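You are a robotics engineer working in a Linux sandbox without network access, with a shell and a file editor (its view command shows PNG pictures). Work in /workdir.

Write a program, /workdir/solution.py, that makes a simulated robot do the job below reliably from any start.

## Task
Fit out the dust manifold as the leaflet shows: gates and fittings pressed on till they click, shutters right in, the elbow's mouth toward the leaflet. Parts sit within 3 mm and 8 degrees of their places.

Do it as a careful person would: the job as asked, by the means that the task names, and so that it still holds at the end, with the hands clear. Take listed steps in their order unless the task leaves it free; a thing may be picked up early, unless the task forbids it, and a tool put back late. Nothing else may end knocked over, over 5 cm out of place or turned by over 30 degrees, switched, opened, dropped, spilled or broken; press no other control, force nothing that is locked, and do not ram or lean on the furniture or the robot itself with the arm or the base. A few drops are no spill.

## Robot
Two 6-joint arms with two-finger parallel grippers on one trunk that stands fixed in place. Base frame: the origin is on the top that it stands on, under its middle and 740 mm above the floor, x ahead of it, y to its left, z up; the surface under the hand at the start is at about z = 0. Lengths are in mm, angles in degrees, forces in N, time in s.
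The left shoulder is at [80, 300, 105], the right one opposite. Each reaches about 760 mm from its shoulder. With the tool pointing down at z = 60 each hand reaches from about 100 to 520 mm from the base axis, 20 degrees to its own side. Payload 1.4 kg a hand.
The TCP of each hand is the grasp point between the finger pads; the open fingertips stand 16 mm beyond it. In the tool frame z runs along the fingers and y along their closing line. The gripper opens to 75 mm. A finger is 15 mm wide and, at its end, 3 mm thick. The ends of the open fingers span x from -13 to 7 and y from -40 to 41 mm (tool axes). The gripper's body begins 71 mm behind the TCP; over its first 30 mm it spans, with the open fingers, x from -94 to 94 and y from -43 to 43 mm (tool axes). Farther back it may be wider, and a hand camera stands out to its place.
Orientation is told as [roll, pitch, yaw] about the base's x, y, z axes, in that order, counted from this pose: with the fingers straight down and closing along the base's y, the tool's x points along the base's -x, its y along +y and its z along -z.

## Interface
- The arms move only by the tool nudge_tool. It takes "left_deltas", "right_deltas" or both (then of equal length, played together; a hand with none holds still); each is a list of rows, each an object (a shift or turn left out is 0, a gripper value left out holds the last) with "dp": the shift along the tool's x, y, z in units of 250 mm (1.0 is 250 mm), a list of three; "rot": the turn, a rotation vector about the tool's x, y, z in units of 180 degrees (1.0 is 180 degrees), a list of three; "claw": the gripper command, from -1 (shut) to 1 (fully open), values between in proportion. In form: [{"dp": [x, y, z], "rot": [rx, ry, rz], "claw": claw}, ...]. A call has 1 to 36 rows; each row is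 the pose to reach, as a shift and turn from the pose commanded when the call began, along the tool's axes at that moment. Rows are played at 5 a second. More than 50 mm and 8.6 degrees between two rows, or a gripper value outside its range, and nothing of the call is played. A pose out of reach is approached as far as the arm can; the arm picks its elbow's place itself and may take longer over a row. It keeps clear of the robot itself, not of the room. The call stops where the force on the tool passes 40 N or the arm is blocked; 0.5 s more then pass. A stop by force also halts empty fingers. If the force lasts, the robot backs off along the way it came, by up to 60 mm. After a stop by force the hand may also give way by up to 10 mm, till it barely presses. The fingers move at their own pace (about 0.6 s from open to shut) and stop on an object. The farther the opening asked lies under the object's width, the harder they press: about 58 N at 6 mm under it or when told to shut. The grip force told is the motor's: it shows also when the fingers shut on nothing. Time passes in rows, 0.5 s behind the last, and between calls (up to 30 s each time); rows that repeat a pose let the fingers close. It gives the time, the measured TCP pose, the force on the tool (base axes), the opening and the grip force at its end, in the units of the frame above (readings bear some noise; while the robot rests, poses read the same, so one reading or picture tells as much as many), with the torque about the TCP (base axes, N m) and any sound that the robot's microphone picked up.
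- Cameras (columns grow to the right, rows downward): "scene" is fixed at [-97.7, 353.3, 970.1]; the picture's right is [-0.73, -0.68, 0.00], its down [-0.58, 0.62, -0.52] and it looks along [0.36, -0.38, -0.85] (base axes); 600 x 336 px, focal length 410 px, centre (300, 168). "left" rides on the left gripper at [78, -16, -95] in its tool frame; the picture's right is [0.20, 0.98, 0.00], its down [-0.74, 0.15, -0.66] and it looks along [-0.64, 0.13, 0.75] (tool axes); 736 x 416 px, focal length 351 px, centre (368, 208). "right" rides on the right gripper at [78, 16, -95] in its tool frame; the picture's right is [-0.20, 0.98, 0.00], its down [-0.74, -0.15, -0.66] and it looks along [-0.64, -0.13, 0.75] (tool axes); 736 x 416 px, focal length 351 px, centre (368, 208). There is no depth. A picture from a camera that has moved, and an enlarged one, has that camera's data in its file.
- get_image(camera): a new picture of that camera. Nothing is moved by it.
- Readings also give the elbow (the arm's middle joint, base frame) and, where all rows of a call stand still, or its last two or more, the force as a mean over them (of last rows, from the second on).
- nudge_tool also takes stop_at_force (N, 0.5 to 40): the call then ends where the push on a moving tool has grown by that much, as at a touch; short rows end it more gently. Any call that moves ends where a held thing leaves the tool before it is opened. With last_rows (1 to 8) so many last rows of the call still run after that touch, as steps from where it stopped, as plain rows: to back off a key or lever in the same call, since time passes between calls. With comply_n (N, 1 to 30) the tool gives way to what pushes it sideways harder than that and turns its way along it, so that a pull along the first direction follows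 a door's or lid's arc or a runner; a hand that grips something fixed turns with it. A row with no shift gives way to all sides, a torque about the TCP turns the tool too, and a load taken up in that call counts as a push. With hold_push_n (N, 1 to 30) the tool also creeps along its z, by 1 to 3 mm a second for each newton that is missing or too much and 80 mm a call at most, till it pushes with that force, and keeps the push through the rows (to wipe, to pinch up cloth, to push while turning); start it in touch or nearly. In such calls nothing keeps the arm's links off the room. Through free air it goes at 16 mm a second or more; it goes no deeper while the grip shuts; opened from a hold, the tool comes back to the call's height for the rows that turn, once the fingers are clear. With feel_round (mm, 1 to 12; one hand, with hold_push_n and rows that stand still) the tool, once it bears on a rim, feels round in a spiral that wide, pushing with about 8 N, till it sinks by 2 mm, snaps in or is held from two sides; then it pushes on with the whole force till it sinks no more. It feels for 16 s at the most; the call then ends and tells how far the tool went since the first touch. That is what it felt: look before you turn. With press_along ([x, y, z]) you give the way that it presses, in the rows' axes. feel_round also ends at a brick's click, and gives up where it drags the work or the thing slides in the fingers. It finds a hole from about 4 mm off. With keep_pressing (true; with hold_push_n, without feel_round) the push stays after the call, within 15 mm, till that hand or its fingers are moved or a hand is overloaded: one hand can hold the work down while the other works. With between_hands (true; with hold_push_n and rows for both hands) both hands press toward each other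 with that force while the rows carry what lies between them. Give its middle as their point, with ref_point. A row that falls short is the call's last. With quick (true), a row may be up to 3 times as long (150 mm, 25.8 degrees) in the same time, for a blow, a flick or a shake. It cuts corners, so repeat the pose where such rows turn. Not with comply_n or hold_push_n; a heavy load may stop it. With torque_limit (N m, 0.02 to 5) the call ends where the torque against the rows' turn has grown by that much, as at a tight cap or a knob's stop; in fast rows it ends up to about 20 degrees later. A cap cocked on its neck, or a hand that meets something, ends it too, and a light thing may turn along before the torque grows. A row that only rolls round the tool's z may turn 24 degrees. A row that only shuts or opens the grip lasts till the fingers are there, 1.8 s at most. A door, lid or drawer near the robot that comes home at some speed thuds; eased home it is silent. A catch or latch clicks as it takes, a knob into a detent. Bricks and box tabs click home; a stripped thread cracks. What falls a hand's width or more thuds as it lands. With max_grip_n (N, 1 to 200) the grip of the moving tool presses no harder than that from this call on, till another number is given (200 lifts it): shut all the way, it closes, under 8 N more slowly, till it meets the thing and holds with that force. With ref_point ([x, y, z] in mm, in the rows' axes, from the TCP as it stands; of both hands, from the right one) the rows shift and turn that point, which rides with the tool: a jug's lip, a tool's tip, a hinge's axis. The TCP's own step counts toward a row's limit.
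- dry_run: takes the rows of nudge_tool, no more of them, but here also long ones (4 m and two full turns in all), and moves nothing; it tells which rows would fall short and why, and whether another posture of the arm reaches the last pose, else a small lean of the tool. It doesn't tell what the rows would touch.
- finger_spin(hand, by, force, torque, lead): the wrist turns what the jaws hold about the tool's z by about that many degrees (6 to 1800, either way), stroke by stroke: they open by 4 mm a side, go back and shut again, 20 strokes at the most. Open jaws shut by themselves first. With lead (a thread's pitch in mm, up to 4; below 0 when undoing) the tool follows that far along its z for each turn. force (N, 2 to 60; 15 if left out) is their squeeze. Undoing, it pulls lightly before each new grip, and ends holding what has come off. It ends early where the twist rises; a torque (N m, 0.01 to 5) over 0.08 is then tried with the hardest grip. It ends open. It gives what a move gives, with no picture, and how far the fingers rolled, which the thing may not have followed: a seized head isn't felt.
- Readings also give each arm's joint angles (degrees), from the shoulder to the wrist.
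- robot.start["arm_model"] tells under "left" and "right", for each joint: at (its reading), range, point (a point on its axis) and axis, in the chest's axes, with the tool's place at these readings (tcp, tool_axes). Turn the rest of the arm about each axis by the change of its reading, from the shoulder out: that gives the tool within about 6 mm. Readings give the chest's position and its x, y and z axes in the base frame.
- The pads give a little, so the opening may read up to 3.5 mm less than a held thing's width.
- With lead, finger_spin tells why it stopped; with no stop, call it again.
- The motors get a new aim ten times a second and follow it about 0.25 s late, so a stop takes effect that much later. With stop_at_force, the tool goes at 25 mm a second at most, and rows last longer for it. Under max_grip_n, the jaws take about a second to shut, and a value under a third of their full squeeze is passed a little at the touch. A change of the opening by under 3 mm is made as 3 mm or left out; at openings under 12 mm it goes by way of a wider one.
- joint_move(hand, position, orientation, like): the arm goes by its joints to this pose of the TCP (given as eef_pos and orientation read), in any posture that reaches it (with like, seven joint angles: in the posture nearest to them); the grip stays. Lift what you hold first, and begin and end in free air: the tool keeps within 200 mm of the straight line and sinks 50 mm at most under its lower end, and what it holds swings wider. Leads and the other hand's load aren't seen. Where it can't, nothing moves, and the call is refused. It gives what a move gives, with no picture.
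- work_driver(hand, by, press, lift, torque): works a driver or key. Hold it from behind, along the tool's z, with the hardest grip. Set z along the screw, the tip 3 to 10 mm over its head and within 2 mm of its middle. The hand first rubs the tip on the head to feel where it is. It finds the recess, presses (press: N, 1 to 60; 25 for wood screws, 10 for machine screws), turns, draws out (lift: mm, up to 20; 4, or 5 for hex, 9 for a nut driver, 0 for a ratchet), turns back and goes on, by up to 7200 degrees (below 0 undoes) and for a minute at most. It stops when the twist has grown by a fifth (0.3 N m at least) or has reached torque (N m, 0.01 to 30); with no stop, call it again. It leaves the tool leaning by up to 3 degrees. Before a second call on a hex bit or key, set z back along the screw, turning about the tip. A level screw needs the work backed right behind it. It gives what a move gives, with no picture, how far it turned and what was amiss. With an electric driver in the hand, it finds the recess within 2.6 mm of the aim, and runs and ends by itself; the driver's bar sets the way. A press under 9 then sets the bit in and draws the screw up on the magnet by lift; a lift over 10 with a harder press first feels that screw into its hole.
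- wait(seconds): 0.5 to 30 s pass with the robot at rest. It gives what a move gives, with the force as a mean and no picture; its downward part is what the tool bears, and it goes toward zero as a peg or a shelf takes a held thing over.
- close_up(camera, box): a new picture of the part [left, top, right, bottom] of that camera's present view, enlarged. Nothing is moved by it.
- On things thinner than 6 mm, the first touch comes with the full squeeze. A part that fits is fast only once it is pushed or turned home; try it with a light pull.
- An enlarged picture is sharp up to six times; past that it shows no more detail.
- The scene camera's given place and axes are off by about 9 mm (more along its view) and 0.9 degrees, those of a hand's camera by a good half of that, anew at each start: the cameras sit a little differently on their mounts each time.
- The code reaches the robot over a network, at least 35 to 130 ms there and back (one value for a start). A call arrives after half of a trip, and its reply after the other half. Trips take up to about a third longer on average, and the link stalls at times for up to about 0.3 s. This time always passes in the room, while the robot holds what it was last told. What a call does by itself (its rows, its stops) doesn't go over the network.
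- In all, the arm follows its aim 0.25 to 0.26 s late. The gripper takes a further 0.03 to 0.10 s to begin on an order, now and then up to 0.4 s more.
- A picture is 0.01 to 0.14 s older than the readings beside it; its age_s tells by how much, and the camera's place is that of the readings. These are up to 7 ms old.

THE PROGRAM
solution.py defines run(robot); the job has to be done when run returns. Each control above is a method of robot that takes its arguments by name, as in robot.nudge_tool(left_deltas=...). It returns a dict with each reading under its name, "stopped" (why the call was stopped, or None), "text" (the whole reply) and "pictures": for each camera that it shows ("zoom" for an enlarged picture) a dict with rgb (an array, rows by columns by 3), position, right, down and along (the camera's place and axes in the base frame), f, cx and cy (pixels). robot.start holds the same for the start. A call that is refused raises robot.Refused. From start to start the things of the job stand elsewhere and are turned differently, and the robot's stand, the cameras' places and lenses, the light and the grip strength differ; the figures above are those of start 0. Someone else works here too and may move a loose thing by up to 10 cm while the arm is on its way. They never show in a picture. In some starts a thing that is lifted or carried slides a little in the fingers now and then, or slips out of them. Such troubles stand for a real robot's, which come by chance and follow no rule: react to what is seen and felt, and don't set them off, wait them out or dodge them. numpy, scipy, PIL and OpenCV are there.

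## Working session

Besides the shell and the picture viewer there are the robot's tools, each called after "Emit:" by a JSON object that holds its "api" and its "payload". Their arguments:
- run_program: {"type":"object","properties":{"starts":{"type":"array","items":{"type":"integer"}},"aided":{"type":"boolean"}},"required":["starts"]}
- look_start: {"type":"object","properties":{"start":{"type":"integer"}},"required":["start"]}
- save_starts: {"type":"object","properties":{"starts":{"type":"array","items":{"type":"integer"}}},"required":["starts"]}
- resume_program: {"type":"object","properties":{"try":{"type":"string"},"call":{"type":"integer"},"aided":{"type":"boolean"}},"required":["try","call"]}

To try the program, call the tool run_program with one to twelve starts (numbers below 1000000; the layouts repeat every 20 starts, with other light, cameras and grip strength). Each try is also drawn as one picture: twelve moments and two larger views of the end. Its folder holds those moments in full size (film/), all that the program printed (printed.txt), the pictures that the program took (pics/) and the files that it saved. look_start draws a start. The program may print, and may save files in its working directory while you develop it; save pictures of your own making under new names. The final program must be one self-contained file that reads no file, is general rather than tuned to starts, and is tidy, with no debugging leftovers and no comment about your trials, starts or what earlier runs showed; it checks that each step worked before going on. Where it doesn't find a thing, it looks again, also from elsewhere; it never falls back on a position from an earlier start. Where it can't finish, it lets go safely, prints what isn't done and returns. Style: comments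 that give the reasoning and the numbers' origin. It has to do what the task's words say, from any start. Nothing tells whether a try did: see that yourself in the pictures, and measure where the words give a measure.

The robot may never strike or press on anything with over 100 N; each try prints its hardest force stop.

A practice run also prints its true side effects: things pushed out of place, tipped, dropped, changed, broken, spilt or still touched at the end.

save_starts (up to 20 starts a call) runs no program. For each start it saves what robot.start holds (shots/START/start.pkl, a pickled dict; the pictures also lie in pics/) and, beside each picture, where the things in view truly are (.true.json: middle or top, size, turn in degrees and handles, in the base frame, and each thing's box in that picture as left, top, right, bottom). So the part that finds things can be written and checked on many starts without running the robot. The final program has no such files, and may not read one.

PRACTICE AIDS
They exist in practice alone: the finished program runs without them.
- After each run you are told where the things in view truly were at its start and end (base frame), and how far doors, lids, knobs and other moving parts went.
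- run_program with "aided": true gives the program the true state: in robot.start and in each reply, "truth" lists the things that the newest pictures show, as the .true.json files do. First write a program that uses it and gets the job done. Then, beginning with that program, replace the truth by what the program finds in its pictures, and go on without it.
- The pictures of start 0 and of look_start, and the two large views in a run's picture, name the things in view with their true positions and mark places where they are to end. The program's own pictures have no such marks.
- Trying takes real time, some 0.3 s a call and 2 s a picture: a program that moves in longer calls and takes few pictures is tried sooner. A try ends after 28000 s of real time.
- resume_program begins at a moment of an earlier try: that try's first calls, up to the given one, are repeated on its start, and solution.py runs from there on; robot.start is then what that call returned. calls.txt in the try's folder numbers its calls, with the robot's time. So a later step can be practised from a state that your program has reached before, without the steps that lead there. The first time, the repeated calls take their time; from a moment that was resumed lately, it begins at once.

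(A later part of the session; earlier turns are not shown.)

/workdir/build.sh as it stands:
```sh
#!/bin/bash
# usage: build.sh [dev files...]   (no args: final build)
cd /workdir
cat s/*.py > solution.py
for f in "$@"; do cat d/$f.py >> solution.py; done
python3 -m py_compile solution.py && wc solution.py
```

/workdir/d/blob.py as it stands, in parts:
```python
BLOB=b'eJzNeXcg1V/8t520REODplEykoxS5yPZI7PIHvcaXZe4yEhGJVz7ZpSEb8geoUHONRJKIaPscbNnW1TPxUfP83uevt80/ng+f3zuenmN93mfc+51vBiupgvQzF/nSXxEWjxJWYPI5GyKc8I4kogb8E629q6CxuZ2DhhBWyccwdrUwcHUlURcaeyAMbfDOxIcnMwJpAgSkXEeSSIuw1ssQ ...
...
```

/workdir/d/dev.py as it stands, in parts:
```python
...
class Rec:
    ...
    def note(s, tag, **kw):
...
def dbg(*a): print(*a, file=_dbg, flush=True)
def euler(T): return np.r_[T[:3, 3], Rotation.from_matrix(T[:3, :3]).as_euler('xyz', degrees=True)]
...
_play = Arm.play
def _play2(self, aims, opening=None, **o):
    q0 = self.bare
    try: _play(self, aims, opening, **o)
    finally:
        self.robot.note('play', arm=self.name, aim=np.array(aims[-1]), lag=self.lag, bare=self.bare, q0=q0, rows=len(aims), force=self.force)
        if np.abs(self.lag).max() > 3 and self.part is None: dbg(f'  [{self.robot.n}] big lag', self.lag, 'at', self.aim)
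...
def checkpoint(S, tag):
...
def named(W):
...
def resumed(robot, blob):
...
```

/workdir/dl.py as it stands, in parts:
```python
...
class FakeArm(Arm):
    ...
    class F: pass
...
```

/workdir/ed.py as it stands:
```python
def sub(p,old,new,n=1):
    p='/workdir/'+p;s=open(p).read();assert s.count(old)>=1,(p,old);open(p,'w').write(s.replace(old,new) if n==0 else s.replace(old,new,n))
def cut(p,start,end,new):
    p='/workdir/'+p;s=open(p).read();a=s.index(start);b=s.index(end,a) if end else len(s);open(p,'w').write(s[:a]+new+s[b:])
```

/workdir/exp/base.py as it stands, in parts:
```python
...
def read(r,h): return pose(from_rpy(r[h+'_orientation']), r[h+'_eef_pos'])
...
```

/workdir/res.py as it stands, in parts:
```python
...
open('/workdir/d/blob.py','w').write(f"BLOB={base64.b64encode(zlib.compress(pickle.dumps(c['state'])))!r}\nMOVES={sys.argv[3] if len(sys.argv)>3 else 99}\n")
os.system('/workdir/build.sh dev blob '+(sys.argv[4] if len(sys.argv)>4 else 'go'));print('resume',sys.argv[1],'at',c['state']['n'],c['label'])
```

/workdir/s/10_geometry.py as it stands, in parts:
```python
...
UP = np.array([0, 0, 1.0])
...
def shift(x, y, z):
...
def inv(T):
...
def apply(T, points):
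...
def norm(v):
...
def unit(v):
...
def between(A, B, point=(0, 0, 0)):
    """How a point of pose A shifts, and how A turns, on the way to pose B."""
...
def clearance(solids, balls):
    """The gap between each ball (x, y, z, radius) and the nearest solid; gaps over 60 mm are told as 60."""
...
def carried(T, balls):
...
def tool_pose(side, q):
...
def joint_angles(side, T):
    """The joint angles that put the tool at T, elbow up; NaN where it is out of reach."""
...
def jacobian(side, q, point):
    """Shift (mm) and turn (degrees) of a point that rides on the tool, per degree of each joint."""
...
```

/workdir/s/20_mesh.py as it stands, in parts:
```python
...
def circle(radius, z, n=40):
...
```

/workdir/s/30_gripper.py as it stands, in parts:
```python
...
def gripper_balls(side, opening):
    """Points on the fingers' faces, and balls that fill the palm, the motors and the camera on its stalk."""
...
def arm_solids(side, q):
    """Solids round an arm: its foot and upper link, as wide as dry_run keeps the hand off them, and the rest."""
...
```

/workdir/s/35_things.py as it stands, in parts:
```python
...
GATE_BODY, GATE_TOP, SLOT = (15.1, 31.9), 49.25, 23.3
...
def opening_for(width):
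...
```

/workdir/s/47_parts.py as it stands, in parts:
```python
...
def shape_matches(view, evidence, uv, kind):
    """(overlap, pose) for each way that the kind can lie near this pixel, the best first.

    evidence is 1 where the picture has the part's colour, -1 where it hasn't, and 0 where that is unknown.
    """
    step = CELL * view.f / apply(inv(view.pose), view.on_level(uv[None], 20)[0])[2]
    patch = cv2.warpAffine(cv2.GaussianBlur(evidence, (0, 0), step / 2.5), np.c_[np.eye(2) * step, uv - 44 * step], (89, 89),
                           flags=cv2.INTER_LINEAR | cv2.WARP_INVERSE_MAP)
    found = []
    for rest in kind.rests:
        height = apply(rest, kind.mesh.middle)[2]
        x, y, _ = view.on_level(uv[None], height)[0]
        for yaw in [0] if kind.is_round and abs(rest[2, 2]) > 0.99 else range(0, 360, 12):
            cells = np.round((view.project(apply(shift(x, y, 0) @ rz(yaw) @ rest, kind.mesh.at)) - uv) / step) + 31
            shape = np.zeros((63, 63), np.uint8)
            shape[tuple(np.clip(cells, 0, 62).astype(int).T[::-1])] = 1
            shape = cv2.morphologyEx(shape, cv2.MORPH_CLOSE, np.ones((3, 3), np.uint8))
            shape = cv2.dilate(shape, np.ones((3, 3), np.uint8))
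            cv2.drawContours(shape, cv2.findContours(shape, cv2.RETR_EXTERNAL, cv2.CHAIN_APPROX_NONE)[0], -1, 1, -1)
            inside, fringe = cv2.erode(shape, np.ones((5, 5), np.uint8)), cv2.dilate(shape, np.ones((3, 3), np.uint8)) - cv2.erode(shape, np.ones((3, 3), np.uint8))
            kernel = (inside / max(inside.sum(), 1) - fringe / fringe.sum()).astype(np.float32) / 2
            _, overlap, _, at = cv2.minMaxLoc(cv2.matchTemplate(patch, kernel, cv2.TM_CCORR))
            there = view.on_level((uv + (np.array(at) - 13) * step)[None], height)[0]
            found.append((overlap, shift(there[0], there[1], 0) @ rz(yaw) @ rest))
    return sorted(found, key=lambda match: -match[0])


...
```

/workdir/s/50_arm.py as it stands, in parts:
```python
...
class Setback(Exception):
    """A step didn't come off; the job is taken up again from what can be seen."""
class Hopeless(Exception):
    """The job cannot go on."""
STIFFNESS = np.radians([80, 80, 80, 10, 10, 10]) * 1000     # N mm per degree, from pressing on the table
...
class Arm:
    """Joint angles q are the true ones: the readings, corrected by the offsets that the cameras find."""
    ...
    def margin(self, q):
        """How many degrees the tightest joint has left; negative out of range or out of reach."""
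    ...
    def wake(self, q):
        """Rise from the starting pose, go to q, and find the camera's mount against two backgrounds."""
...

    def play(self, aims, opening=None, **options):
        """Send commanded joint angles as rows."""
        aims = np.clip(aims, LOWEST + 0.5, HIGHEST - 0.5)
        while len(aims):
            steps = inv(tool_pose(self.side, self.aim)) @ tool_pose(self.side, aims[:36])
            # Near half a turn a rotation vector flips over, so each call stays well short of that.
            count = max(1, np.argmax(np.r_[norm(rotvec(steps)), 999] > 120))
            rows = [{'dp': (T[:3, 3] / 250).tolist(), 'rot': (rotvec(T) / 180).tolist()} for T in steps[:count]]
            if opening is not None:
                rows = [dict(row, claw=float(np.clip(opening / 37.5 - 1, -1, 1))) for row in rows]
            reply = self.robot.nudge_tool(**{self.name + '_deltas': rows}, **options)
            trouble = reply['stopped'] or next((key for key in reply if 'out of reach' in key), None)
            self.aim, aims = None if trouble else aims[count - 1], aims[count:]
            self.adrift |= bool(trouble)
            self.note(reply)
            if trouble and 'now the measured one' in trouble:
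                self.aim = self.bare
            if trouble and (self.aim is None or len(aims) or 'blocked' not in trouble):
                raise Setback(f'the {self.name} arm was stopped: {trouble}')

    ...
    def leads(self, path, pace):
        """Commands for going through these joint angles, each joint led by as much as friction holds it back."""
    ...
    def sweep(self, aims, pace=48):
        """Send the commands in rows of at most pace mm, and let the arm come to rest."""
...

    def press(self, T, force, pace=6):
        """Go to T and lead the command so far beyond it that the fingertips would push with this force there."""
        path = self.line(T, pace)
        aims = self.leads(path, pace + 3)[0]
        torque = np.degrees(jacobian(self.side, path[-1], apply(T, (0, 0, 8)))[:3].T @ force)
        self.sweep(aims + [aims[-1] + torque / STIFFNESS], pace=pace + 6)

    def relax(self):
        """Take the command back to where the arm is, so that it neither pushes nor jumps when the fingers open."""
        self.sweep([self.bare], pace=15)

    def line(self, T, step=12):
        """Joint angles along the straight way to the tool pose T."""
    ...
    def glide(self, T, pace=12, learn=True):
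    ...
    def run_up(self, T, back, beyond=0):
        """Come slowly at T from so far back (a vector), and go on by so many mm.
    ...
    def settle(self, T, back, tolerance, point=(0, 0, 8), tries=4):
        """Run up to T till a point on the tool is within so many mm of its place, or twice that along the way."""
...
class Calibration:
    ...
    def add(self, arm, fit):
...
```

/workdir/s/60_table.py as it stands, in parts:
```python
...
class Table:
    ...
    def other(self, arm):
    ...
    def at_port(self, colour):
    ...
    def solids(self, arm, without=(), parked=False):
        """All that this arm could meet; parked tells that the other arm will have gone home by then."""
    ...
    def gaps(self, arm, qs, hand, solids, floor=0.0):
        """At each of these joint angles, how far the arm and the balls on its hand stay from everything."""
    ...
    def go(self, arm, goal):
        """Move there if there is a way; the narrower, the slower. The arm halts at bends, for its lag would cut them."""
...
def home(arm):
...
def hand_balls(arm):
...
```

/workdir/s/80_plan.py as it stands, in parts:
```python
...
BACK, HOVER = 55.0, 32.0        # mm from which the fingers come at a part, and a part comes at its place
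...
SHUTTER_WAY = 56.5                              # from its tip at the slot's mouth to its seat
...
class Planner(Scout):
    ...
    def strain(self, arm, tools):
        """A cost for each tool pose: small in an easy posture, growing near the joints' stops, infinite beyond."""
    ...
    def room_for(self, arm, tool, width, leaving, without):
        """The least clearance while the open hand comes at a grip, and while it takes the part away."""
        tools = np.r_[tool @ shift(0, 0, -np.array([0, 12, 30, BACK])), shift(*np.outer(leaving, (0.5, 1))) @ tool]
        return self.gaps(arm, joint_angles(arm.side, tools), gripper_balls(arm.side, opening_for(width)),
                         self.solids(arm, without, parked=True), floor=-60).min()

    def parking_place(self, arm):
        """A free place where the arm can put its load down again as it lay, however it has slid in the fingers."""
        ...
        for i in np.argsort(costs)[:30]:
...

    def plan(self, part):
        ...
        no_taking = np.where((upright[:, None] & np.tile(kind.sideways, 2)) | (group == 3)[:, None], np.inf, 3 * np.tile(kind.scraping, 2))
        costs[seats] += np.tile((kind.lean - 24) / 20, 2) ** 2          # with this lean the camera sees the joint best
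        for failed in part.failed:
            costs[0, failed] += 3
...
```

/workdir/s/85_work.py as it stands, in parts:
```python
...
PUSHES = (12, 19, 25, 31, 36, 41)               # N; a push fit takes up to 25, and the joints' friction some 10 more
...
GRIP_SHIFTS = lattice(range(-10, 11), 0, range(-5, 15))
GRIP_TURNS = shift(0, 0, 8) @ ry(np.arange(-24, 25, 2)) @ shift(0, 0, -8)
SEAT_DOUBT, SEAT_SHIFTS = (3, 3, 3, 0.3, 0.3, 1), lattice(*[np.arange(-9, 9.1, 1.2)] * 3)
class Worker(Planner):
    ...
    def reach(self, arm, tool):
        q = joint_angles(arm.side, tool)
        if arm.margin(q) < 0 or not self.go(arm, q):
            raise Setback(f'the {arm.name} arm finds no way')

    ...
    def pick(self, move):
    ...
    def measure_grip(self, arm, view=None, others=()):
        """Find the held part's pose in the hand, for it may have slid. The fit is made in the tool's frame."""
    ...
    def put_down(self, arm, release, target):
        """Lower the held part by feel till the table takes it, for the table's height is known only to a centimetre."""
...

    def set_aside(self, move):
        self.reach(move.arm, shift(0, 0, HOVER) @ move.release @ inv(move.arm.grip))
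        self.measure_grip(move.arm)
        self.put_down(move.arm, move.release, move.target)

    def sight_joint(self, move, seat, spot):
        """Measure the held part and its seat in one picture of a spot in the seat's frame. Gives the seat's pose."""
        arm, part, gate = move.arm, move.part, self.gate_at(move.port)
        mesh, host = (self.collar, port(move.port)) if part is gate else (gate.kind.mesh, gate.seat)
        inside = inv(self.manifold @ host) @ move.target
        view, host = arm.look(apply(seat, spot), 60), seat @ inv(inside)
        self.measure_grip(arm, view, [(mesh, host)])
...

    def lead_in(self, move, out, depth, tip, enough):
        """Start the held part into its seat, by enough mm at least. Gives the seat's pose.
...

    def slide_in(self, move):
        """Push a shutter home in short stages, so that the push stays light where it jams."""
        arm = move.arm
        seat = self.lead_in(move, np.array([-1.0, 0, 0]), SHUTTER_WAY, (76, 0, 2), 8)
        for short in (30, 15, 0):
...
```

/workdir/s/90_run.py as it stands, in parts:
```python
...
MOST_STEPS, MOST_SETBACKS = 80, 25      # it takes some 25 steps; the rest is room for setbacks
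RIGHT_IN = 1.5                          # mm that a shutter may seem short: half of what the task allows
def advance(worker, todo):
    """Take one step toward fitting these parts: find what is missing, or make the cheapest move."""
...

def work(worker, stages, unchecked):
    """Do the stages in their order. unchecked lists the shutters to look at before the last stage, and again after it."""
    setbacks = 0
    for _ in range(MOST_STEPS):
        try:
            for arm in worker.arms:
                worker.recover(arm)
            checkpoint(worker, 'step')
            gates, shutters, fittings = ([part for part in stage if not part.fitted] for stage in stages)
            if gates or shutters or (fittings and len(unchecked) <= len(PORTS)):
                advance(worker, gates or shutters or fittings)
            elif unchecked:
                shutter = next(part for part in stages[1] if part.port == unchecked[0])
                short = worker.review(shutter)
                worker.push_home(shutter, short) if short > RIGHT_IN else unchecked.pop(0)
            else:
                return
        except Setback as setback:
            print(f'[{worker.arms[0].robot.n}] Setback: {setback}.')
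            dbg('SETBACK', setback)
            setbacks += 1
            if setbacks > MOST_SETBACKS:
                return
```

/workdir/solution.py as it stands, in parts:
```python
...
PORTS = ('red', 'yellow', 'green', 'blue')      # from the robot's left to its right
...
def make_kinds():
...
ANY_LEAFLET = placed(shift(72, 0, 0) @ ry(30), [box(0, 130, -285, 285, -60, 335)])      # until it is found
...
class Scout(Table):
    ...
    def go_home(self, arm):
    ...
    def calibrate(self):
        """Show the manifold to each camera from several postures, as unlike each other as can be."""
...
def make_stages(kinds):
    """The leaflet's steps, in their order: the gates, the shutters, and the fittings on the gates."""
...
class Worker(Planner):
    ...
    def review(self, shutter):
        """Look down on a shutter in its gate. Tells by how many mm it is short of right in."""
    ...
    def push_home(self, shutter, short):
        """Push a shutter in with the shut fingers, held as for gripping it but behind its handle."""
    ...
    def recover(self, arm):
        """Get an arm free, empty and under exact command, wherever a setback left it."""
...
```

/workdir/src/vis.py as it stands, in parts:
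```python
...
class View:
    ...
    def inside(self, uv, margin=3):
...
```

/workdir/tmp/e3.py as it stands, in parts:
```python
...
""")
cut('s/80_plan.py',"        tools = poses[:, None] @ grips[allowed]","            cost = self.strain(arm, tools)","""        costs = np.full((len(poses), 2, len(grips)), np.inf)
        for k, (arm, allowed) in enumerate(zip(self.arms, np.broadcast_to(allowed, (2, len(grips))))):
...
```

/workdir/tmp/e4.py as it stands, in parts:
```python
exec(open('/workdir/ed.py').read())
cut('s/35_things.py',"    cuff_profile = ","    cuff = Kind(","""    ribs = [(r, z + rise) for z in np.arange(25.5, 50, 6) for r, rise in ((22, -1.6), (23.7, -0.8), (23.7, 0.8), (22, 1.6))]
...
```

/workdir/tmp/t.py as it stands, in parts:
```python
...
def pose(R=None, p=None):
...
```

```bash
cd /workdir; export OMP_NUM_THREADS=1 OPENBLAS_NUM_THREADS=1; cat > d/entry.py <<'E'
def tr():
    T=_robot.truth
    sh=[t for t in T if 'shutter' in t['name'] and t['centre'][2]>70];g=[t for t in T if 'blast' in t['name'] and t['centre'][2]>70]
    s=min(sh,key=lambda t:t['centre'][0]);gg=min(g,key=lambda t:abs(t['centre'][1]-s['centre'][1]))
    d=np.subtract(s['centre'],gg['centre'])
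    return f"tip {d[0]+38:.0f} y {d[1]:.0f} yaw {s['yaw']+90:.0f} t{s['tilt']} z{s['foot_top_z'][0]:.0f}/{s['foot_top_z'][1]:.0f}"
def sway(arm, T, force, r):
    path = arm.line(T, 6)
    a = np.radians(np.arange(0, 721, 90)); u = unit(np.cross(UP, force))
    ring = r * (np.outer(np.cos(a), UP) + np.outer(np.sin(a), u))
    path = np.r_[path, joint_angles(arm.side, shift(*ring.T) @ T), path[-1:]]
    aims = arm.leads(path, 9)[0]
    torque = np.degrees(jacobian(arm.side, path[-1], apply(T, (0, 0, 8)))[:3].T @ force)
    arm.sweep([a + torque / STIFFNESS for a in aims], pace=12)
def run(robot):
    global _robot
    _robot = robot = Rec(robot)
    W, stages = resumed(robot, BLOB); named(W)
    move = min(filter(None, map(W.plan, [p for p in stages[1] if not p.fitted and p.pose is not None])), key=lambda m: m.cost)
    print(move.arm.name, move.port); W.pick(move)
    arm, seat, out, depth, tip = move.arm, move.target, np.array([-1., 0, 0]), SHUTTER_WAY, (76, 0, 2)
    spot = np.add(tip, (depth + 8) * out)
    def tool(short, y=0, z=0): return seat @ shift(-short, y, z) @ inv(arm.grip)
    def off(): return between(np.eye(4), inv(seat) @ arm.tool @ arm.grip, tip)
    W.reach(arm, tool(depth + 20)); seat = W.sight_joint(move, seat, spot); arm.glide(tool(depth + 10), pace=3)
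    back = 12 * seat[:3, :3] @ out
    arm.settle(tool(depth + 4.5), back, 0.9, apply(arm.grip, tip)); seat = W.sight_joint(move, seat, spot)
    for rep in range(2):
      for name, z, beyond in (('A', 0, 14), ('B', 1.5, 14), ('C', 2.5, 14), ('D', 1, 4)):
        for y in (0, 1.2, -1.2):
            arm.settle(tool(depth + 4.5), back, 0.9, apply(arm.grip, tip), tries=2)
            if y == 0: seat = W.sight_joint(move, seat, spot)
            arm.run_up(tool(depth, y, z), back, beyond=beyond); line = f'{name} y{y}: {tr()} F{arm.force} est {off()[0]:.0f}'
            if -off()[0] > depth - 8:
                arm.press(tool(depth - 5, 0, 0.5), 2.5 * seat[:3, 0]); line += f' | press {tr()} F{arm.force[0]} est {off()[0]:.0f}'
            if -off()[0] > depth - 8:
                sway(arm, tool(depth - 5, 0, 0.5), 2.5 * seat[:3, 0], 1.5); line += f' | sway {tr()} F{arm.force[0]} est {off()[0]:.0f}'
            print(line)
            arm.glide(tool(depth + 8), pace=4, learn=False)
E
python3 res.py 019_start15 243 99 entry
```

```text
  2077  14457 122612 solution.py
resume 019_start15 at 243 step
```

Emit:
{"api": "resume_program", "payload": {"try": "019_start15", "call": 243, "aided": true}}

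```text
start 15: the program ran to its end; ended at 911 s after 204 calls; force stops 0; side effects: gate shutter2 is still touched; picture: runs/022_start15/film.png
truly, at the start (base frame, mm): gate shutter middle [250.0, 147.0, 10.0], turned -124.0 degrees; gate shutter middle [313.0, -18.0, 10.0], turned -78.0 degrees; gate shutter middle [312.0, 476.0, 10.0], turned -118.0 degrees; gate shutter middle [239.0, -214.0, 10.0], turned -46.0 degrees; black elbow middle [497.0, 391.0, 23.0], turned 146.0 degrees; yellow blast gate middle [383.0, 84.0, 25.0], turned -65.0 degrees; grey reducer middle [504.0, -295.0, 21.0], turned 141.0 degrees; green blast gate middle [379.0, -242.0, 25.0], turned -137.0 degrees; ribbed hose cuff middle [248.0, 235.0, 27.0], turned 120.0 degrees; blue blast gate middle [339.0, 294.0, 25.0], turned -78.0 degrees; blanking cap middle [196.0, -10.0, 12.0], turned -73.0 degrees; pointed infill middle [380.0, -446.0, 10.0], turned 0.0 degrees; pointed infill middle [500.0, -446.0, 10.0], turned 0.0 degrees; under bar middle [438.0, -496.0, 10.0], turned 0.0 degrees; under bar middle [438.0, -540.0, 10.0], turned 0.0 degrees; halved infill middle [265.0, -530.0, 10.0], turned -90.0 degrees
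truly, at the end (base frame, mm): gate shutter middle [250.0, 147.0, 10.0], turned -124.0 degrees; gate shutter middle [394.0, 186.0, 91.0], turned -90.0 degrees; gate shutter middle [312.0, 476.0, 10.0], turned -118.0 degrees; gate shutter middle [239.0, -214.0, 10.0], turned -46.0 degrees; red blast gate middle [470.0, 185.0, 82.0], turned -90.0 degrees; black elbow middle [497.0, 391.0, 23.0], turned 146.0 degrees; yellow blast gate middle [470.0, 95.0, 82.0], turned -90.0 degrees; grey reducer middle [504.0, -295.0, 21.0], turned 141.0 degrees; green blast gate middle [470.0, 5.0, 82.0], turned -90.0 degrees; ribbed hose cuff middle [248.0, 235.0, 27.0], turned 120.0 degrees; blue blast gate middle [470.0, -85.0, 82.0], turned -90.0 degrees; blanking cap middle [196.0, -10.0, 12.0], turned -73.0 degrees; pointed infill middle [380.0, -446.0, 10.0], turned 0.0 degrees; halved infill middle [265.0, -530.0, 10.0], turned -90.0 degrees; leaflet middle [646.0, 70.0, 133.0], turned -88.0 degrees; under bar middle [438.0, -496.0, 10.0], turned 0.0 degrees
 red
A y0: tip -18 y 0 yaw 1 t1 z78/99 F[-3.   0.4 -1.2] est -45
A y1.2: tip -19 y 0 yaw 0 t1 z78/100 F[-1.3  0.  -1.4] est -46
A y-1.2: tip -26 y -1 yaw 0 t2 z77/100 F[-5.4  1.2  1.2] est -54 | press tip -26 y 1 yaw 0 t0 z79/100 F-0.8 est -54 | sway tip -14 y 0 yaw 0 t1 z77/99 F-0.4 est -40
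B y0: tip -18 y -1 yaw 1 t1 z78/99 F[-3.1  0.8 -1.3] est -45
B y1.2: tip -20 y 0 yaw 1 t1 z78/99 F[-3.6  0.  -0.6] est -46
B y-1.2: tip -25 y -1 yaw 1 t2 z78/100 F[-5.6 -0.1  2.5] est -52 | press tip -27 y 1 yaw 0 t0 z79/100 F0.6 est -53 | sway tip -19 y 0 yaw 0 t1 z77/99 F-0.4 est -45
C y0: tip -19 y -1 yaw 1 t1 z78/99 F[-3.   0.4 -2.3] est -45
C y1.2: tip -19 y 1 yaw 0 t1 z78/99 F[-2.1  0.7 -1.7] est -45
C y-1.2: tip -16 y 0 yaw 0 t1 z78/100 F[-1.9  1.1 -2.8] est -42
D y0: tip -28 y -1 yaw 0 t0 z79/100 F[-1.6  0.2 -1.1] est -53 | press tip -21 y 0 yaw 0 t0 z78/99 F-2.5 est -47
D y1.2: tip -28 y 0 yaw 0 t0 z80/100 F[-1.5  0.5 -2.1] est -53 | press tip -26 y 0 yaw 0 t0 z79/99 F-4.4 est -51 | sway tip -19 y 0 yaw 0 t0 z78/99 F-0.2 est -44
D y-1.2: tip -28 y -1 yaw 0 t1 z79/100 F[-3.3  0.2 -1.9] est -53 | press tip -23 y 0 yaw 0 t1 z79/99 F-2.1 est -48
A y0: tip -19 y 0 yaw 1 t1 z78/99 F[-3.1 -0.1 -0.1] est -45
A y1.2: tip -17 y 0 yaw 0 t0 z78/99 F[-2.3  0.5 -1.9] est -42
A y-1.2: tip -26 y 0 yaw -1 t2 z78/100 F[-5.3  0.   1.2] est -52 | press tip -26 y 1 yaw 0 t0 z79/99 F-0.2 est -52 | sway tip -21 y 0 yaw 0 t1 z78/99 F-1.6 est -46
B y0: tip -18 y 0 yaw 0 t0 z79/99 F[-2.   0.4 -1.2] est -43
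B y1.2: tip -19 y 0 yaw 0 t0 z79/99 F[-1.6  0.7 -2.3] est -44
B y-1.2: tip -20 y 0 yaw 0 t1 z78/99 F[-2.4  0.3 -1.8] est -45
C y0: tip -22 y -1 yaw 1 t1 z78/99 F[-4.1  0.1 -0.7] est -48
C y1.2: tip -25 y 0 yaw 1 t3 z78/102 F[-6.   0.4 -0.1] est -52 | press tip -26 y 1 yaw 0 t1 z79/100 F0.0 est -53 | sway tip -21 y 0 yaw 0 t0 z79/99 F-0.9 est -47
C y-1.2: tip -25 y 0 yaw -1 t3 z78/102 F[-5.2  1.5  0.4] est -52 | press tip -25 y 0 yaw 0 t1 z79/100 F1.0 est -52 | sway tip -18 y 0 yaw 0 t1 z78/99 F-1.4 est -43
D y0: tip -27 y 1 yaw 0 t1 z79/100 F[-1.4  0.8 -1.3] est -53 | press tip -22 y 0 yaw 0 t0 z79/99 F-2.1 est -49 | sway tip -20 y 0 yaw 0 t0 z79/99 F0.5 est -47
D y1.2: tip -26 y 0 yaw 1 t2 z77/100 F[-2.4  1.4 -0.7] est -52 | press tip -22 y 0 yaw 0 t1 z79/100 F-1.5 est -49 | sway tip -20 y 0 yaw 0 t0 z78/99 F-0.9 est -46
D y-1.2: tip -26 y 0 yaw 0 t1 z78/100 F[-3.1  1.2 -0.9] est -53 | press tip -26 y 1 yaw 0 t2 z78/100 F-5.1 est -52 | sway tip -20 y 0 yaw 0 t1 z78/99 F-1.2 est -46
```

```bash
cd /workdir; export OMP_NUM_THREADS=1 OPENBLAS_NUM_THREADS=1; cat > tmp/t69.py <<'E'
exec(open('/workdir/dl.py').read())
import re
for d in sorted(glob.glob('runs/%s_start*'%sys.argv[1])):
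    run=os.path.basename(d)
    txt=open(d+'/debug.txt').read()
    for b in txt.split('== ')[1:]:
        if 'shutter' in b.split('\n')[0] or 'None' in b.split('\n')[0]: continue
        ent=[(np.array(m[1].split(),float),np.array(m[2].split(),float)) for m in re.finditer(r'entered \[([^\]]*)\] F \[([^\]]*)\]',b)]
        pu=[(m[1],np.array(m[2].split(),float)) for m in re.finditer(r'pressed (\d+) \[([^\]]*)\]',b)]
        h=b.split('\n')[0].split()
        if len(ent)==1 and len(pu)<=3 and 'SETBACK' not in b and len(sys.argv)<3: continue
        print(run[9:],h[1],h[2][0],h[4],'|',' '.join(f'({e[0]:.1f} {e[1]:.1f} z{e[2]:.0f} F{F[2]:.0f})' for e,F in ent),'|',' '.join(f'{f}:{e[2]:.0f}' for f,e in pu), 'SETBACK' if 'SETBACK' in b else '')
E
python3 tmp/t69.py 019
```

```text
10 gate l 22 |  |  SETBACK
10 gate l 30 | (0.2 0.4 z2 F1) | 12:-2 19:-2 25:-3 31:-11 
11 gate l 22 | (0.6 0.2 z3 F-1) | 12:-1 19:-1 25:-1 31:-4 
11 gate l 45 | (2.2 -1.4 z12 F1) (1.8 -0.6 z10 F1) | 12:-1 19:-2 
11 gate l 22 | (0.8 0.2 z1 F4) | 12:1 19:-0 25:-1 31:-7 
13 gate r 22 | (1.2 -0.3 z1 F0) | 12:0 19:-0 25:-1 31:-8 
14 cuff l 45 | (1.5 -0.6 z7 F2) | 12:5 19:4 25:4 31:-0 SETBACK
14 elbow l 30 | (-0.3 -0.9 z3 F0) | 12:2 19:1 25:-1 31:-6 
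15 cuff l 30 | (3.9 3.7 z7 F5) | 12:7 19:0 25:5 31:3 36:2 41:1 SETBACK
15 cuff l 30 | (1.3 2.4 z5 F0) | 12:-1 19:-1 25:-2 31:-4 
16 elbow r 30 | (0.2 0.4 z4 F0) | 12:4 19:5 SETBACK
17 gate r 30 |  |  SETBACK
17 elbow r 37 |  |  SETBACK
17 elbow l 37 | (-0.3 -1.2 z16 F3) (-0.2 -0.2 z2 F1) | 12:2 19:2 25:0 
8 cuff l 37 |  |  SETBACK
8 cuff r 37 |  |  SETBACK
8 elbow l 22 | (-0.3 0.5 z3 F1) | 12:0 19:0 25:-2 31:-7 
9 gate r 22 | (0.4 0.8 z4 F2) | 12:0 19:0 25:-2 31:-7 
9 cuff l 45 | (-0.8 1.2 z16 F2) (-0.4 0.2 z3 F1) | 12:2 19:-0 25:-2 
9 reducer r 30 | (-0.6 0.2 z15 F3) (-0.2 -0.2 z4 F1) | 12:1 19:1 25:-1 
```

```bash
cd /workdir; export OMP_NUM_THREADS=1 OPENBLAS_NUM_THREADS=1; cat > tmp/e1.py <<'E'
exec(open('/workdir/ed.py').read())
cut('s/50_arm.py','    def press(self, T, force, pace=6):','    def relax(self):','''    def press(self, T, force, sway=0.0):
        """Go to T and lead the command so far beyond it that the fingertips would push with this force there.

        With sway, circle so many mm round T all the while: that works a tip down a chamfer on which it sticks.
        """
        path = self.line(T, 6)
        if sway:
            ring = circle(sway, 0, 4)[:, :2] @ np.linalg.svd(force[None])[2][1:]
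            path = np.r_[path, joint_angles(self.side, shift(*np.r_[ring, ring, ring[:1]].T) @ T), path[-1:]]
        aims = self.leads(path, 9)[0]
        beyond = np.degrees(jacobian(self.side, path[-1], apply(T, (0, 0, 8)))[:3].T @ force) / STIFFNESS
        self.sweep([aim + beyond for aim in aims] if sway else aims + [aims[-1] + beyond], pace=12)

''')
sub('s/85_work.py','np.arange(-24, 25, 2)','np.arange(-42, 43, 2)')
sub('s/85_work.py','''        q = joint_angles(arm.side, tool)
        if arm.margin(q) < 0 or not self.go(arm, q):''','''        q = joint_angles(arm.side, tool)
        if arm.margin(q) < 0 or self.gaps(arm, q, hand_balls(arm), self.solids(arm))[0] < -1 or not self.go(arm, q):''')
cut('s/85_work.py','    def set_aside(self, move):','    def sight_joint','''    def set_aside(self, move):
        arm = move.arm
        for _ in range(2):
            tool = move.release @ inv(arm.grip)
            if self.strain(arm, tool) > self.strain(arm, move.release @ move.grip) + 3:
                raise Setback(f'the {move.part} has slid too far in the fingers')
            self.reach(arm, shift(0, 0, HOVER) @ tool)
            self.measure_grip(arm)
        self.put_down(arm, move.release, move.target)

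''')
cut('s/85_work.py','    def lead_in(self','    def slide_in','''    def lead_in(self, move, out, depth, tip, enough, beyond, force):
        """Start the held part into its seat, by enough mm at least. Gives the seat's pose.

        In the part's frame, it comes from the side out, and its tip has to go in by depth. It is
        sent beyond mm past the mouth; if it sticks there, it is swayed under that light force.
        """
        arm, seat, spot = move.arm, move.target, np.add(tip, (depth + 8) * out)

        def tool(short):
            return seat @ shift(*(short * out)) @ inv(arm.grip)

        def off():
            return between(np.eye(4), inv(seat) @ arm.tool @ arm.grip, tip)

        def entered():
            dbg('  entered', off(), 'F', arm.force, 'lag', arm.lag)
            return off()[:3] @ out < depth - enough and norm(np.cross(off()[:3], out)) < 3.2

        self.reach(arm, tool(depth + 20))
        seat = self.sight_joint(move, seat, spot)
        if self.room_for(arm, tool(0), move.width, (depth + 15) * seat[:3, :3] @ out, self.at_port(move.port)) < 0:
            raise Setback(f'the {move.part} has slid too far in the fingers')
        arm.glide(tool(depth + 10), pace=3)
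        for _ in range(7):
            back = 12 * seat[:3, :3] @ out
            arm.settle(tool(depth + 4.5), back, 0.9, apply(arm.grip, tip))
            seat = self.sight_joint(move, seat, spot)
            if norm(np.cross(off()[:3], out)) < 1.6 and norm(off()[3:]) < 3.5:
                arm.way_out = (depth + 12) * unit(back)
                arm.run_up(tool(depth), back, beyond)
                if not entered():
                    arm.press(tool(depth - 6), -force * unit(back), sway=1.5)
                if entered():
                    return seat
        raise Setback(f'the {move.part} does not go into its seat')

    def press_on(self, move):
        arm, part = move.arm, move.part
        depth = GATE_BODY[0] if part.kind.name == 'gate' else GATE_TOP - GATE_BODY[1]
        seat = self.lead_in(move, UP, depth, (0, 0, 0), enough=5, beyond=14, force=5)
        for force in PUSHES:
            arm.press(seat @ inv(arm.grip), -force * UP)
            dbg('  pressed', force, euler(inv(seat) @ arm.tool @ arm.grip), 'F', arm.force, 'lag', arm.lag, arm.sounds)
            if 'snap' in arm.sounds:
                return
            if force > PUSHES[0] and (inv(seat) @ arm.tool @ arm.grip)[2, 3] > 8:
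                break
        raise Setback(f'the {part} did not click')

''')
sub('s/85_work.py','SHUTTER_WAY, (76, 0, 2), 8)','SHUTTER_WAY, (76, 0, 2), enough=8, beyond=9, force=2.5)')
sub('s/80_plan.py','''        costs[seats] += np.tile((kind.lean - 24) / 20, 2) ** 2          # with this lean the camera sees the joint best
''','''        # With a lean of 24 degrees the camera sees the joint best; with more, a hard press swings the part in the pads.
        swinging = np.maximum(kind.lean - 26, 0) / 9 * (kind.name != 'shutter')
        costs[seats] += np.tile(((kind.lean - 24) / 20) ** 2 + swinging ** 2, 2)
''')
cut('s/80_plan.py','''        return self.gaps(arm, joint_angles(arm.side, tools), gripper_balls''','    def parking_place','''        qs, hand, other = joint_angles(arm.side, tools), gripper_balls(arm.side, opening_for(width)), self.other(arm)
        # The robot keeps clear of itself by its readings, and gives the other arm's shoulder 10 mm more.
        as_read = carried(tool_pose(arm.side, qs - arm.offset), hand)
        allowed = clearance(arm_solids(other.side, home(other) - other.offset)[0], as_read).min() - 10
        return min(allowed, self.gaps(arm, qs, hand, self.solids(arm, without, parked=True), floor=-60).min())

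''')
sub('s/47_parts.py','''            inside, fringe = cv2.erode(shape, np.ones((5, 5), np.uint8)), cv2.dilate(shape, np.ones((3, 3), np.uint8)) - cv2.erode(shape, np.ones((3, 3), np.uint8))
            kernel = (inside / max(inside.sum(), 1) - fringe / fringe.sum()).astype(np.float32) / 2
''','''            inside = cv2.erode(shape, np.ones((5, 5), np.uint8))
            fringe = cv2.morphologyEx(shape, cv2.MORPH_GRADIENT, np.ones((3, 3), np.uint8))
            kernel = (inside / max(inside.sum(), 1) - fringe / max(fringe.sum(), 1)).astype(np.float32) / 2
''')
E
python3 tmp/e1.py; cat s/10_geometry.py | sed -n 1,190p; grep -n "def circle" -A5 s/20_mesh.py
```

```text
import copy
import itertools

import cv2
import numpy as np
from scipy.optimize import least_squares
from scipy.spatial.transform import Rotation


# ---------------------------------------------------------------------------------------------
# Poses: 4 x 4 matrices (or stacks of them), in mm and degrees.

UP = np.array([0, 0, 1.0])


def turn(axis, degrees):
    a = np.radians(degrees)
    T = np.tile(np.eye(4), np.shape(a) + (1, 1))
    i, j = (axis + 1) % 3, (axis + 2) % 3
    T[..., i, i], T[..., i, j], T[..., j, i], T[..., j, j] = np.cos(a), -np.sin(a), np.sin(a), np.cos(a)
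    return T


def rx(degrees):
    return turn(0, degrees)


def ry(degrees):
    return turn(1, degrees)


def rz(degrees):
    return turn(2, degrees)


def shift(x, y, z):
    T = np.tile(np.eye(4), np.broadcast(x, y, z).shape + (1, 1))
    T[..., 0, 3], T[..., 1, 3], T[..., 2, 3] = x, y, z
    return T


def inv(T):
    I = np.zeros_like(T)
    I[..., :3, :3] = np.swapaxes(T[..., :3, :3], -1, -2)
    I[..., :3, 3:] = -I[..., :3, :3] @ T[..., :3, 3:]
    I[..., 3, 3] = 1
    return I


def apply(T, points):
    points = np.asarray(points, float)
    if points.ndim == 1:
        return T[..., :3, :3] @ points + T[..., :3, 3]
    return points @ np.swapaxes(T[..., :3, :3], -1, -2) + T[..., None, :3, 3]


def norm(v):
    return np.linalg.norm(v, axis=-1)


def unit(v):
    return v / np.maximum(norm(v), 1e-9)[..., None]


def dot(a, b):
    return np.einsum('...i,...i->...', a, b)


def rotvec(T):
    return Rotation.from_matrix(T[..., :3, :3]).as_rotvec(degrees=True)


def twist(change, pivot):
    """The motion that turns by the rotation vector change[3:] about the pivot and shifts by change[:3]."""
    T = np.eye(4)
    T[:3, :3] = Rotation.from_rotvec(change[3:], degrees=True).as_matrix()
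    T[:3, 3] = pivot + change[:3] - T[:3, :3] @ pivot
    return T


def between(A, B, point=(0, 0, 0)):
    """How a point of pose A shifts, and how A turns, on the way to pose B."""
    return np.r_[apply(B, point) - apply(A, point), rotvec(B @ inv(A))]


def heading(v):
    return np.degrees(np.arctan2(v[..., 1], v[..., 0]))


def wrapped(degrees):
    return (degrees + 180) % 360 - 180


# ---------------------------------------------------------------------------------------------
# Solids, for keeping clear of things: (frame, half sizes in x, y, z, rounding about z).

def box(x0, x1, y0, y1, z0, z1):
    return shift((x0 + x1) / 2, (y0 + y1) / 2, (z0 + z1) / 2), ((x1 - x0) / 2, (y1 - y0) / 2, (z1 - z0) / 2, 0)


def drum(radius, z0, z1):
    return shift(0, 0, (z0 + z1) / 2), (0, 0, (z1 - z0) / 2, radius)


def placed(T, solids):
    return [(T @ frame, size) for frame, size in solids]


def clearance(solids, balls):
    """The gap between each ball (x, y, z, radius) and the nearest solid; gaps over 60 mm are told as 60."""
    flat = balls.reshape(-1, 4)
    gap = np.full(len(flat), 60.0)
    for frame, (a, b, c, rounding) in solids:
        near = np.flatnonzero(norm(flat[:, :3] - frame[:3, 3]) - flat[:, 3] < 60 + np.hypot(np.hypot(a, b) + rounding, c))
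        if len(near):
            p = np.abs((flat[near, :3] - frame[:3, 3]) @ frame[:3, :3]) - (a, b, c)
            out = np.maximum(p, 0)
            side = np.hypot(out[:, 0], out[:, 1]) + np.minimum(np.maximum(p[:, 0], p[:, 1]), 0) - rounding
            d = np.hypot(np.maximum(side, 0), out[:, 2]) + np.minimum(np.maximum(side, p[:, 2]), 0)
            gap[near] = np.minimum(gap[near], d - flat[near, 3])
    return gap.reshape(balls.shape[:-1])


def screened(solids, eye, points):
    """Which lines of sight pass through one of the solids, each taken as a box."""
    hit = np.zeros(np.broadcast(eye[..., 0], points[..., 0]).shape, bool)
    for frame, (a, b, c, rounding) in solids:
        half = np.array([a + 0.9 * rounding, b + 0.9 * rounding, c])
        start, way = (eye - frame[:3, 3]) @ frame[:3, :3], (points - eye) @ frame[:3, :3] + 1e-9
        t0, t1 = (-half - start) / way, (half - start) / way
        hit |= np.maximum(np.minimum(t0, t1).max(-1), 0) < np.minimum(np.maximum(t0, t1).min(-1), 1)
    return hit


def carried(T, balls):
    points = apply(T, balls[:, :3])
    return np.concatenate([points, np.broadcast_to(balls[:, 3:], points.shape[:-1] + (1,))], axis=-1)


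# ---------------------------------------------------------------------------------------------
# The arms' links. Lengths and ranges are those of robot.start["arm_model"]; side is 1 for the
# left arm and -1 for the right, and the six angles count the same way on both.

DOWN = np.diag([-1.0, 1.0, -1.0, 1.0])          # the tool pointing straight down
JOINT_AXES = (2, 1, 1, 1, 0, 2)
LOWEST = np.array([-148.0, -88, 21, -88, -88, -118])      # the elbow is kept short of straight, which is 14
HIGHEST = np.array([148.0, 118, 175, 88, 88, 118])


def links(side, q):
    """The frames behind each of the six joints, and the tool's."""
    q = np.moveaxis(np.asarray(q, float), -1, 0)
    base = shift(60, 300 * side, 105) @ rz(q[0])
    upper = base @ shift(20, 0, 0) @ ry(q[1])
    fore = upper @ shift(0, 0, 264) @ ry(q[2] - 90)
    wrist = fore @ shift(245, 0, 60) @ ry(q[3] - 90)
    knuckle = wrist @ shift(0, 0, -74) @ rx(q[4])
    hand = knuckle @ rz(q[5])
    return base, upper, fore, wrist, knuckle, hand, hand @ DOWN @ shift(44, 0, 166.3)


def tool_pose(side, q):
    return links(side, q)[-1]


def joint_angles(side, T):
    """The joint angles that put the tool at T, elbow up; NaN where it is out of reach."""
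    w = apply(T, (-44, 0, -166.3)) - (60, 300 * side, 105)
    swing = heading(w)
    M = rz(-swing) @ T @ DOWN
    pitch = np.arctan2(M[..., 0, 2], M[..., 2, 2])
    r, z = np.hypot(w[..., 0], w[..., 1]) - 20 + 74 * np.sin(pitch), w[..., 2] + 74 * np.cos(pitch)
    upper, fore = 264.0, np.hypot(245, 60)
    cosine = (r * r + z * z - upper ** 2 - fore ** 2) / (2 * upper * fore)
    bend = np.arccos(np.where(np.abs(cosine) <= 1, cosine, np.nan))
    lift = np.arctan2(r, z) - np.arctan2(fore * np.sin(bend), upper + fore * np.cos(bend))
    elbow = bend + np.arctan2(60, 245)
    rest = [lift, elbow, pitch + np.pi - lift - elbow, np.arcsin(np.clip(-M[..., 1, 2], -1, 1)),
            np.arctan2(M[..., 1, 0], M[..., 1, 1])]
    return np.stack([swing] + [np.degrees(a) for a in rest], axis=-1)


def jacobian(side, q, point):
    """Shift (mm) and turn (degrees) of a point that rides on the tool, per degree of each joint."""
    frames = links(side, q)
    axes = np.array([frame[:3, k] for frame, k in zip(frames, JOINT_AXES)])
    arms = np.array([point - frame[:3, 3] for frame in frames[:6]])
    return np.r_[np.radians(np.cross(axes, arms)).T, axes.T]


19:def circle(radius, z, n=40):
20-    a = np.arange(n) * 2 * np.pi / n
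21-    return np.c_[radius * np.cos(a), radius * np.sin(a), np.full(n, z)]
22-
23-
24-def lathe(profile, n=40):
```

```bash
cd /workdir; export OMP_NUM_THREADS=1 OPENBLAS_NUM_THREADS=1; cat > tmp/e1.py <<'E'
exec(open('/workdir/ed.py').read())
cut('s/85_work.py','    def set_aside(self, move):','    def sight_joint','''    def set_aside(self, move):
        arm = move.arm
        self.reach(arm, shift(0, 0, HOVER) @ move.release @ inv(arm.grip))
        self.measure_grip(arm)
        if self.strain(arm, move.release @ inv(arm.grip)) > self.strain(arm, move.release @ move.grip) + 3:
            raise Setback(f'the {move.part} has slid too far in the fingers')
        self.put_down(arm, move.release, move.target)

''')
sub('s/80_plan.py',"home(other) - other.offset)[0], as_read)","home(other) - other.offset)[0][-1:], as_read)")
E
python3 tmp/e1.py; cat tmp/t55.py; timeout 500 python3 tmp/t55.py
```

```text
exec(open('/workdir/dl.py').read())
K=make_kinds()
for n,k in K.items(): print(n,len(k.grip),k.scraping.sum(),[o.sum() for o in k.over_table])
rng=np.random.default_rng(0)
for run,idx in (('019_start10',4),('019_start16',9)):
  st=states(run)[2]
  for trial in range(12):
    S=restore_at(st,K)
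    yaw0=S.calibration.values[20];D=shift(*rng.normal(0,8,2),0)@rz(rng.uniform(-4.5,4.5)-yaw0) if trial else np.eye(4)
    M=D@S.manifold;S.calibration.values=S.calibration.values.copy();S.calibration.values[18:]=M[0,3],M[1,3],heading(M[:3,0])
    for a in S.arms: a.offset=rng.normal(0,[2,1,1,3,3,3]) if trial else a.offset
    for p in S.parts: p.pose=D@p.pose
    for g in S.parts[:4]: g.seat=S.seat_for(g,g.colour);g.move=Move(g,S.arms[0],0,g.pose,False,g.colour,0)
    if idx>8:
        for g,c in zip(S.parts[4:8],PORTS): g.seat=S.seat_for(g,c);g.move=Move(g,S.arms[0],0,g.pose,False,c,0)
    p=S.parts[idx];t=time.time();m=S.plan(p)
    print(run,euler(p.pose)[[0,1,5]],m and (m.arm.name,m.width,p.kind.lean[m.choice%len(p.kind.grip)],round(m.cost,1),joint_angles(m.arm.side,p.pose@m.grip).round()),round(time.time()-t,1))
gate 250 0 [np.int64(500)]
shutter 50 10 [np.int64(100)]
cap 240 0 [np.int64(480)]
cuff 360 0 [np.int64(720)]
reducer 444 0 [np.int64(560), np.int64(220)]
elbow 109 0 [np.int64(74), np.int64(84), np.int64(84)]
019_start10 [ 104.42 -220.65   27.81] ('right', np.float64(46.0), np.int64(-22), np.float64(7.4), array([ 39.,   7., 133.,  61.,   5., -10.])) 0.2
019_start10 [  85.01 -230.26   22.61] None 0.2
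019_start10 [  95.88 -226.25   27.12] ('right', np.float64(46.0), np.int64(-22), np.float64(8.0), array([ 39.,   5., 136.,  61.,   6., -11.])) 0.2
019_start10 [  79.3  -229.61   23.46] ('right', np.float64(46.0), np.int64(-22), np.float64(9.3), array([ 39.,   1., 140.,  60.,   7., -14.])) 0.2
019_start10 [ 102.07 -208.91   27.85] ('right', np.float64(46.0), np.int64(-10), np.float64(7.5), array([ 44.,  -5., 139.,  55.,   4., -16.])) 0.2
019_start10 [  82.3  -237.9    23.06] None 0.2
019_start10 [  88.33 -228.48   26.39] ('right', np.float64(46.0), np.int64(-22), np.float64(8.8), array([ 40.,   3., 137.,  61.,   6., -12.])) 0.2
019_start10 [ 114.51 -201.75   31.08] ('left', np.float64(25.6), np.int64(45), np.float64(5.5), array([-73.,  46.,  68.,  54., -44., -71.])) 0.3
019_start10 [  98.09 -224.46   28.83] ('right', np.float64(46.0), np.int64(-22), np.float64(7.7), array([ 40.,   6., 135.,  61.,   5., -10.])) 0.2
019_start10 [  98.09 -219.44   24.58] ('right', np.float64(46.0), np.int64(-22), np.float64(7.5), array([ 39.,   6., 135.,  61.,   6., -13.])) 0.2
019_start10 [ 110.46 -210.5    27.22] ('right', np.float64(46.0), np.int64(-10), np.float64(7.4), array([ 42.,  -4., 138.,  55.,   4., -14.])) 0.2
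019_start10 [ 105.02 -218.59   28.57] ('right', np.float64(46.0), np.int64(-22), np.float64(7.5), array([ 40.,   8., 133.,  61.,   5., -10.])) 0.2
019_start16 [ 673.21 -558.29  113.24] ('right', np.int64(53), np.int64(142), np.float64(8.2), array([-25.,  63.,  43.,  25.,  -0., -28.])) 0.5
019_start16 [ 621.58 -614.17  108.24] ('right', np.int64(53), np.int64(142), np.float64(6.5), array([-32.,  55.,  58.,  18.,   1., -27.])) 0.5
019_start16 [ 602.98 -640.28  106.65] ('right', np.int64(53), np.int64(142), np.float64(6.5), array([-35.,  54.,  59.,  17.,   2., -26.])) 0.5
019_start16 [ 632.74 -627.53  108.02] ('right', np.int64(53), np.int64(142), np.float64(7.4), array([-33.,  61.,  47.,  23.,   1., -27.])) 0.5
019_start16 [ 635.3  -583.75  109.39] ('right', np.int64(53), np.int64(142), np.float64(6.6), array([-29.,  54.,  59.,  17.,  -0., -29.])) 0.5
019_start16 [ 648.41 -590.7   109.71] ('right', np.int64(53), np.int64(142), np.float64(7.0), array([-29.,  59.,  50.,  21.,  -0., -29.])) 0.5
019_start16 [ 684.78 -559.62  113.37] None 0.4
019_start16 [ 670.88 -574.5   112.31] ('right', np.int64(53), np.int64(142), np.float64(9.6), array([-27.,  65.,  39.,  27.,   0., -28.])) 0.5
019_start16 [ 651.68 -598.69  108.96] ('right', np.int64(53), np.int64(142), np.float64(7.6), array([-29.,  61.,  46.,  24.,  -0., -29.])) 0.5
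019_start16 [ 635.5  -610.41  109.43] ('right', np.int64(53), np.int64(142), np.float64(6.9), array([-31.,  58.,  51.,  21.,   1., -27.])) 0.5
019_start16 [ 675.16 -562.33  112.46] ('right', np.int64(53), np.int64(142), np.float64(9.0), array([-25.,  64.,  40.,  26.,  -1., -29.])) 0.5
019_start16 [ 656.4  -586.    111.41] ('right', np.int64(53), np.int64(142), np.float64(7.6), array([-28.,  61.,  46.,  23.,   1., -28.])) 0.5
```

```bash
cd /workdir; export OMP_NUM_THREADS=1 OPENBLAS_NUM_THREADS=1; cat > tmp/e1.py <<'E'
exec(open('/workdir/ed.py').read())
cut('s/90_run.py','def work(worker, stages, unchecked):',None,'''def work(worker, stages, unchecked):
    """Do the stages in their order. unchecked lists the shutters to look at before the last stage, and again after it."""
    setbacks = 0
    for _ in range(MOST_STEPS):
        try:
            for arm in worker.arms:
                worker.recover(arm)
            checkpoint(worker, 'step')
            gates, shutters, fittings = ([part for part in stage if not part.fitted] for stage in stages)
            if worker.leaflet is ANY_LEAFLET:
                worker.calibrate()
            elif gates or shutters or (fittings and len(unchecked) <= len(PORTS)):
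                advance(worker, gates or shutters or fittings)
            elif unchecked:
                shutter = next(part for part in stages[1] if part.port == unchecked[0])
                short = worker.review(shutter)
                if short > RIGHT_IN:
                    worker.push_home(shutter, short)
                else:
                    unchecked.pop(0)
            else:
                return
        except Setback as setback:
            print(f'Setback: {setback}.')
            dbg(f'[{worker.arms[0].robot.n}] SETBACK', setback)
            setbacks += 1
            if setbacks > MOST_SETBACKS:
                raise Hopeless('there were too many setbacks')


def stand_down(worker):
    """Put down whatever is held, and take both hands clear of the work."""
    for arm in worker.arms:
        for _ in range(3):
            try:
                worker.recover(arm)
                worker.go_home(arm)
                break
            except Setback as setback:
                print(f'Setback: {setback}.')


def run(robot):
    arms, stages = [Arm(robot, name) for name in ('left', 'right')], make_stages(make_kinds())
    worker, unchecked = Worker(arms, sum(stages, [])), list(PORTS * 2)
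    try:
        for arm in arms:
            arm.wake(home(arm))
        work(worker, stages, unchecked)
    except (Hopeless, Setback) as trouble:
        print(f'Giving up: {trouble}.')
    stand_down(worker)
    undone = [f'the {part} is not fitted' for part in worker.parts if not part.fitted]
    undone += [f'the shutter at the {colour} port was not seen to be right in' for colour in PORTS if colour in unchecked]
    print('Not done: ' + '; '.join(undone) + '.' if undone else 'The manifold is fitted out.')
''')
sub('s/50_arm.py','''            reply = self.robot.nudge_tool(**{self.name + '_deltas': rows}, **options)
''','''            try:
                reply = self.robot.nudge_tool(**{self.name + '_deltas': rows})
            except self.robot.Refused as refusal:
                raise Setback(f'a move of the {self.name} arm was refused: {refusal}')
''')
sub('s/50_arm.py','def play(self, aims, opening=None, **options):','def play(self, aims, opening=None):')
open('/workdir/s/00_head.py','w').write('''"""Fits out the dust manifold: four gates, four shutters, and then the elbow, reducer, cuff and cap.

The arms are soft and their readings are degrees off, so all that has to be exact is measured in
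the hands' pictures, by fitting meshes of the things to the edges there:
  1. Each camera is shown the manifold from several postures, which calibrates its arm.
  2. The table is searched for the parts, and a series of grips is planned for each.
  3. A part is brought to its seat with both in one picture. It is then pressed harder and harder
     till it clicks or, if it is a shutter, slid in lightly and looked at afterwards.
A step that doesn't come off is a setback: the hand is freed, and the job goes on from what is seen.
"""
''')
open('/workdir/d/full.py','w').write('''_run = run
def run(robot):
    global _robot, MOST_STEPS
    _robot = robot = Rec(robot); t0 = _time.time()
    if 'BLOB' in globals():
        W, stages = resumed(robot, BLOB); named(W); MOST_STEPS = MOVES
        work(W, stages, list(PORTS * 2)); stand_down(W)
        print('done', [str(p) for p in W.parts if not p.fitted])
    else:
        _run(robot)
    print(robot.n, robot.t, round(_time.time() - t0), round(_time.process_time()))
_winit = Worker.__init__
def _winit2(self, *a): _winit(self, *a); named(self)
Worker.__init__ = _winit2
_cal = Worker.calibrate
def _cal2(self): _cal(self); _robot.note('search')
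Worker.calibrate = _cal2
''')
open('/workdir/build.sh','w').write('''#!/bin/bash
# usage: build.sh [dev files...]   (no args: final build)
cd /workdir
if [ $# = 0 ]; then cat s/*.py | grep -vE '^\\s*(dbg|show|checkpoint)\\(' > solution.py; else cat s/*.py > solution.py; fi
for f in "$@"; do cat d/$f.py >> solution.py; done
python3 -m py_compile solution.py && wc solution.py
''')
E
python3 tmp/e1.py; ./build.sh; grep -n "dbg\|show(\|checkpoint" solution.py; sed -i 's/def _play2(self, aims, opening=None, \*\*o):/def _play2(self, aims, opening=None):/; s/_play(self, aims, opening, \*\*o)/_play(self, aims, opening)/' d/dev.py; ./build.sh dev full
```

```text
  2008  13978 106912 solution.py
  2119  14701 114064 solution.py
```

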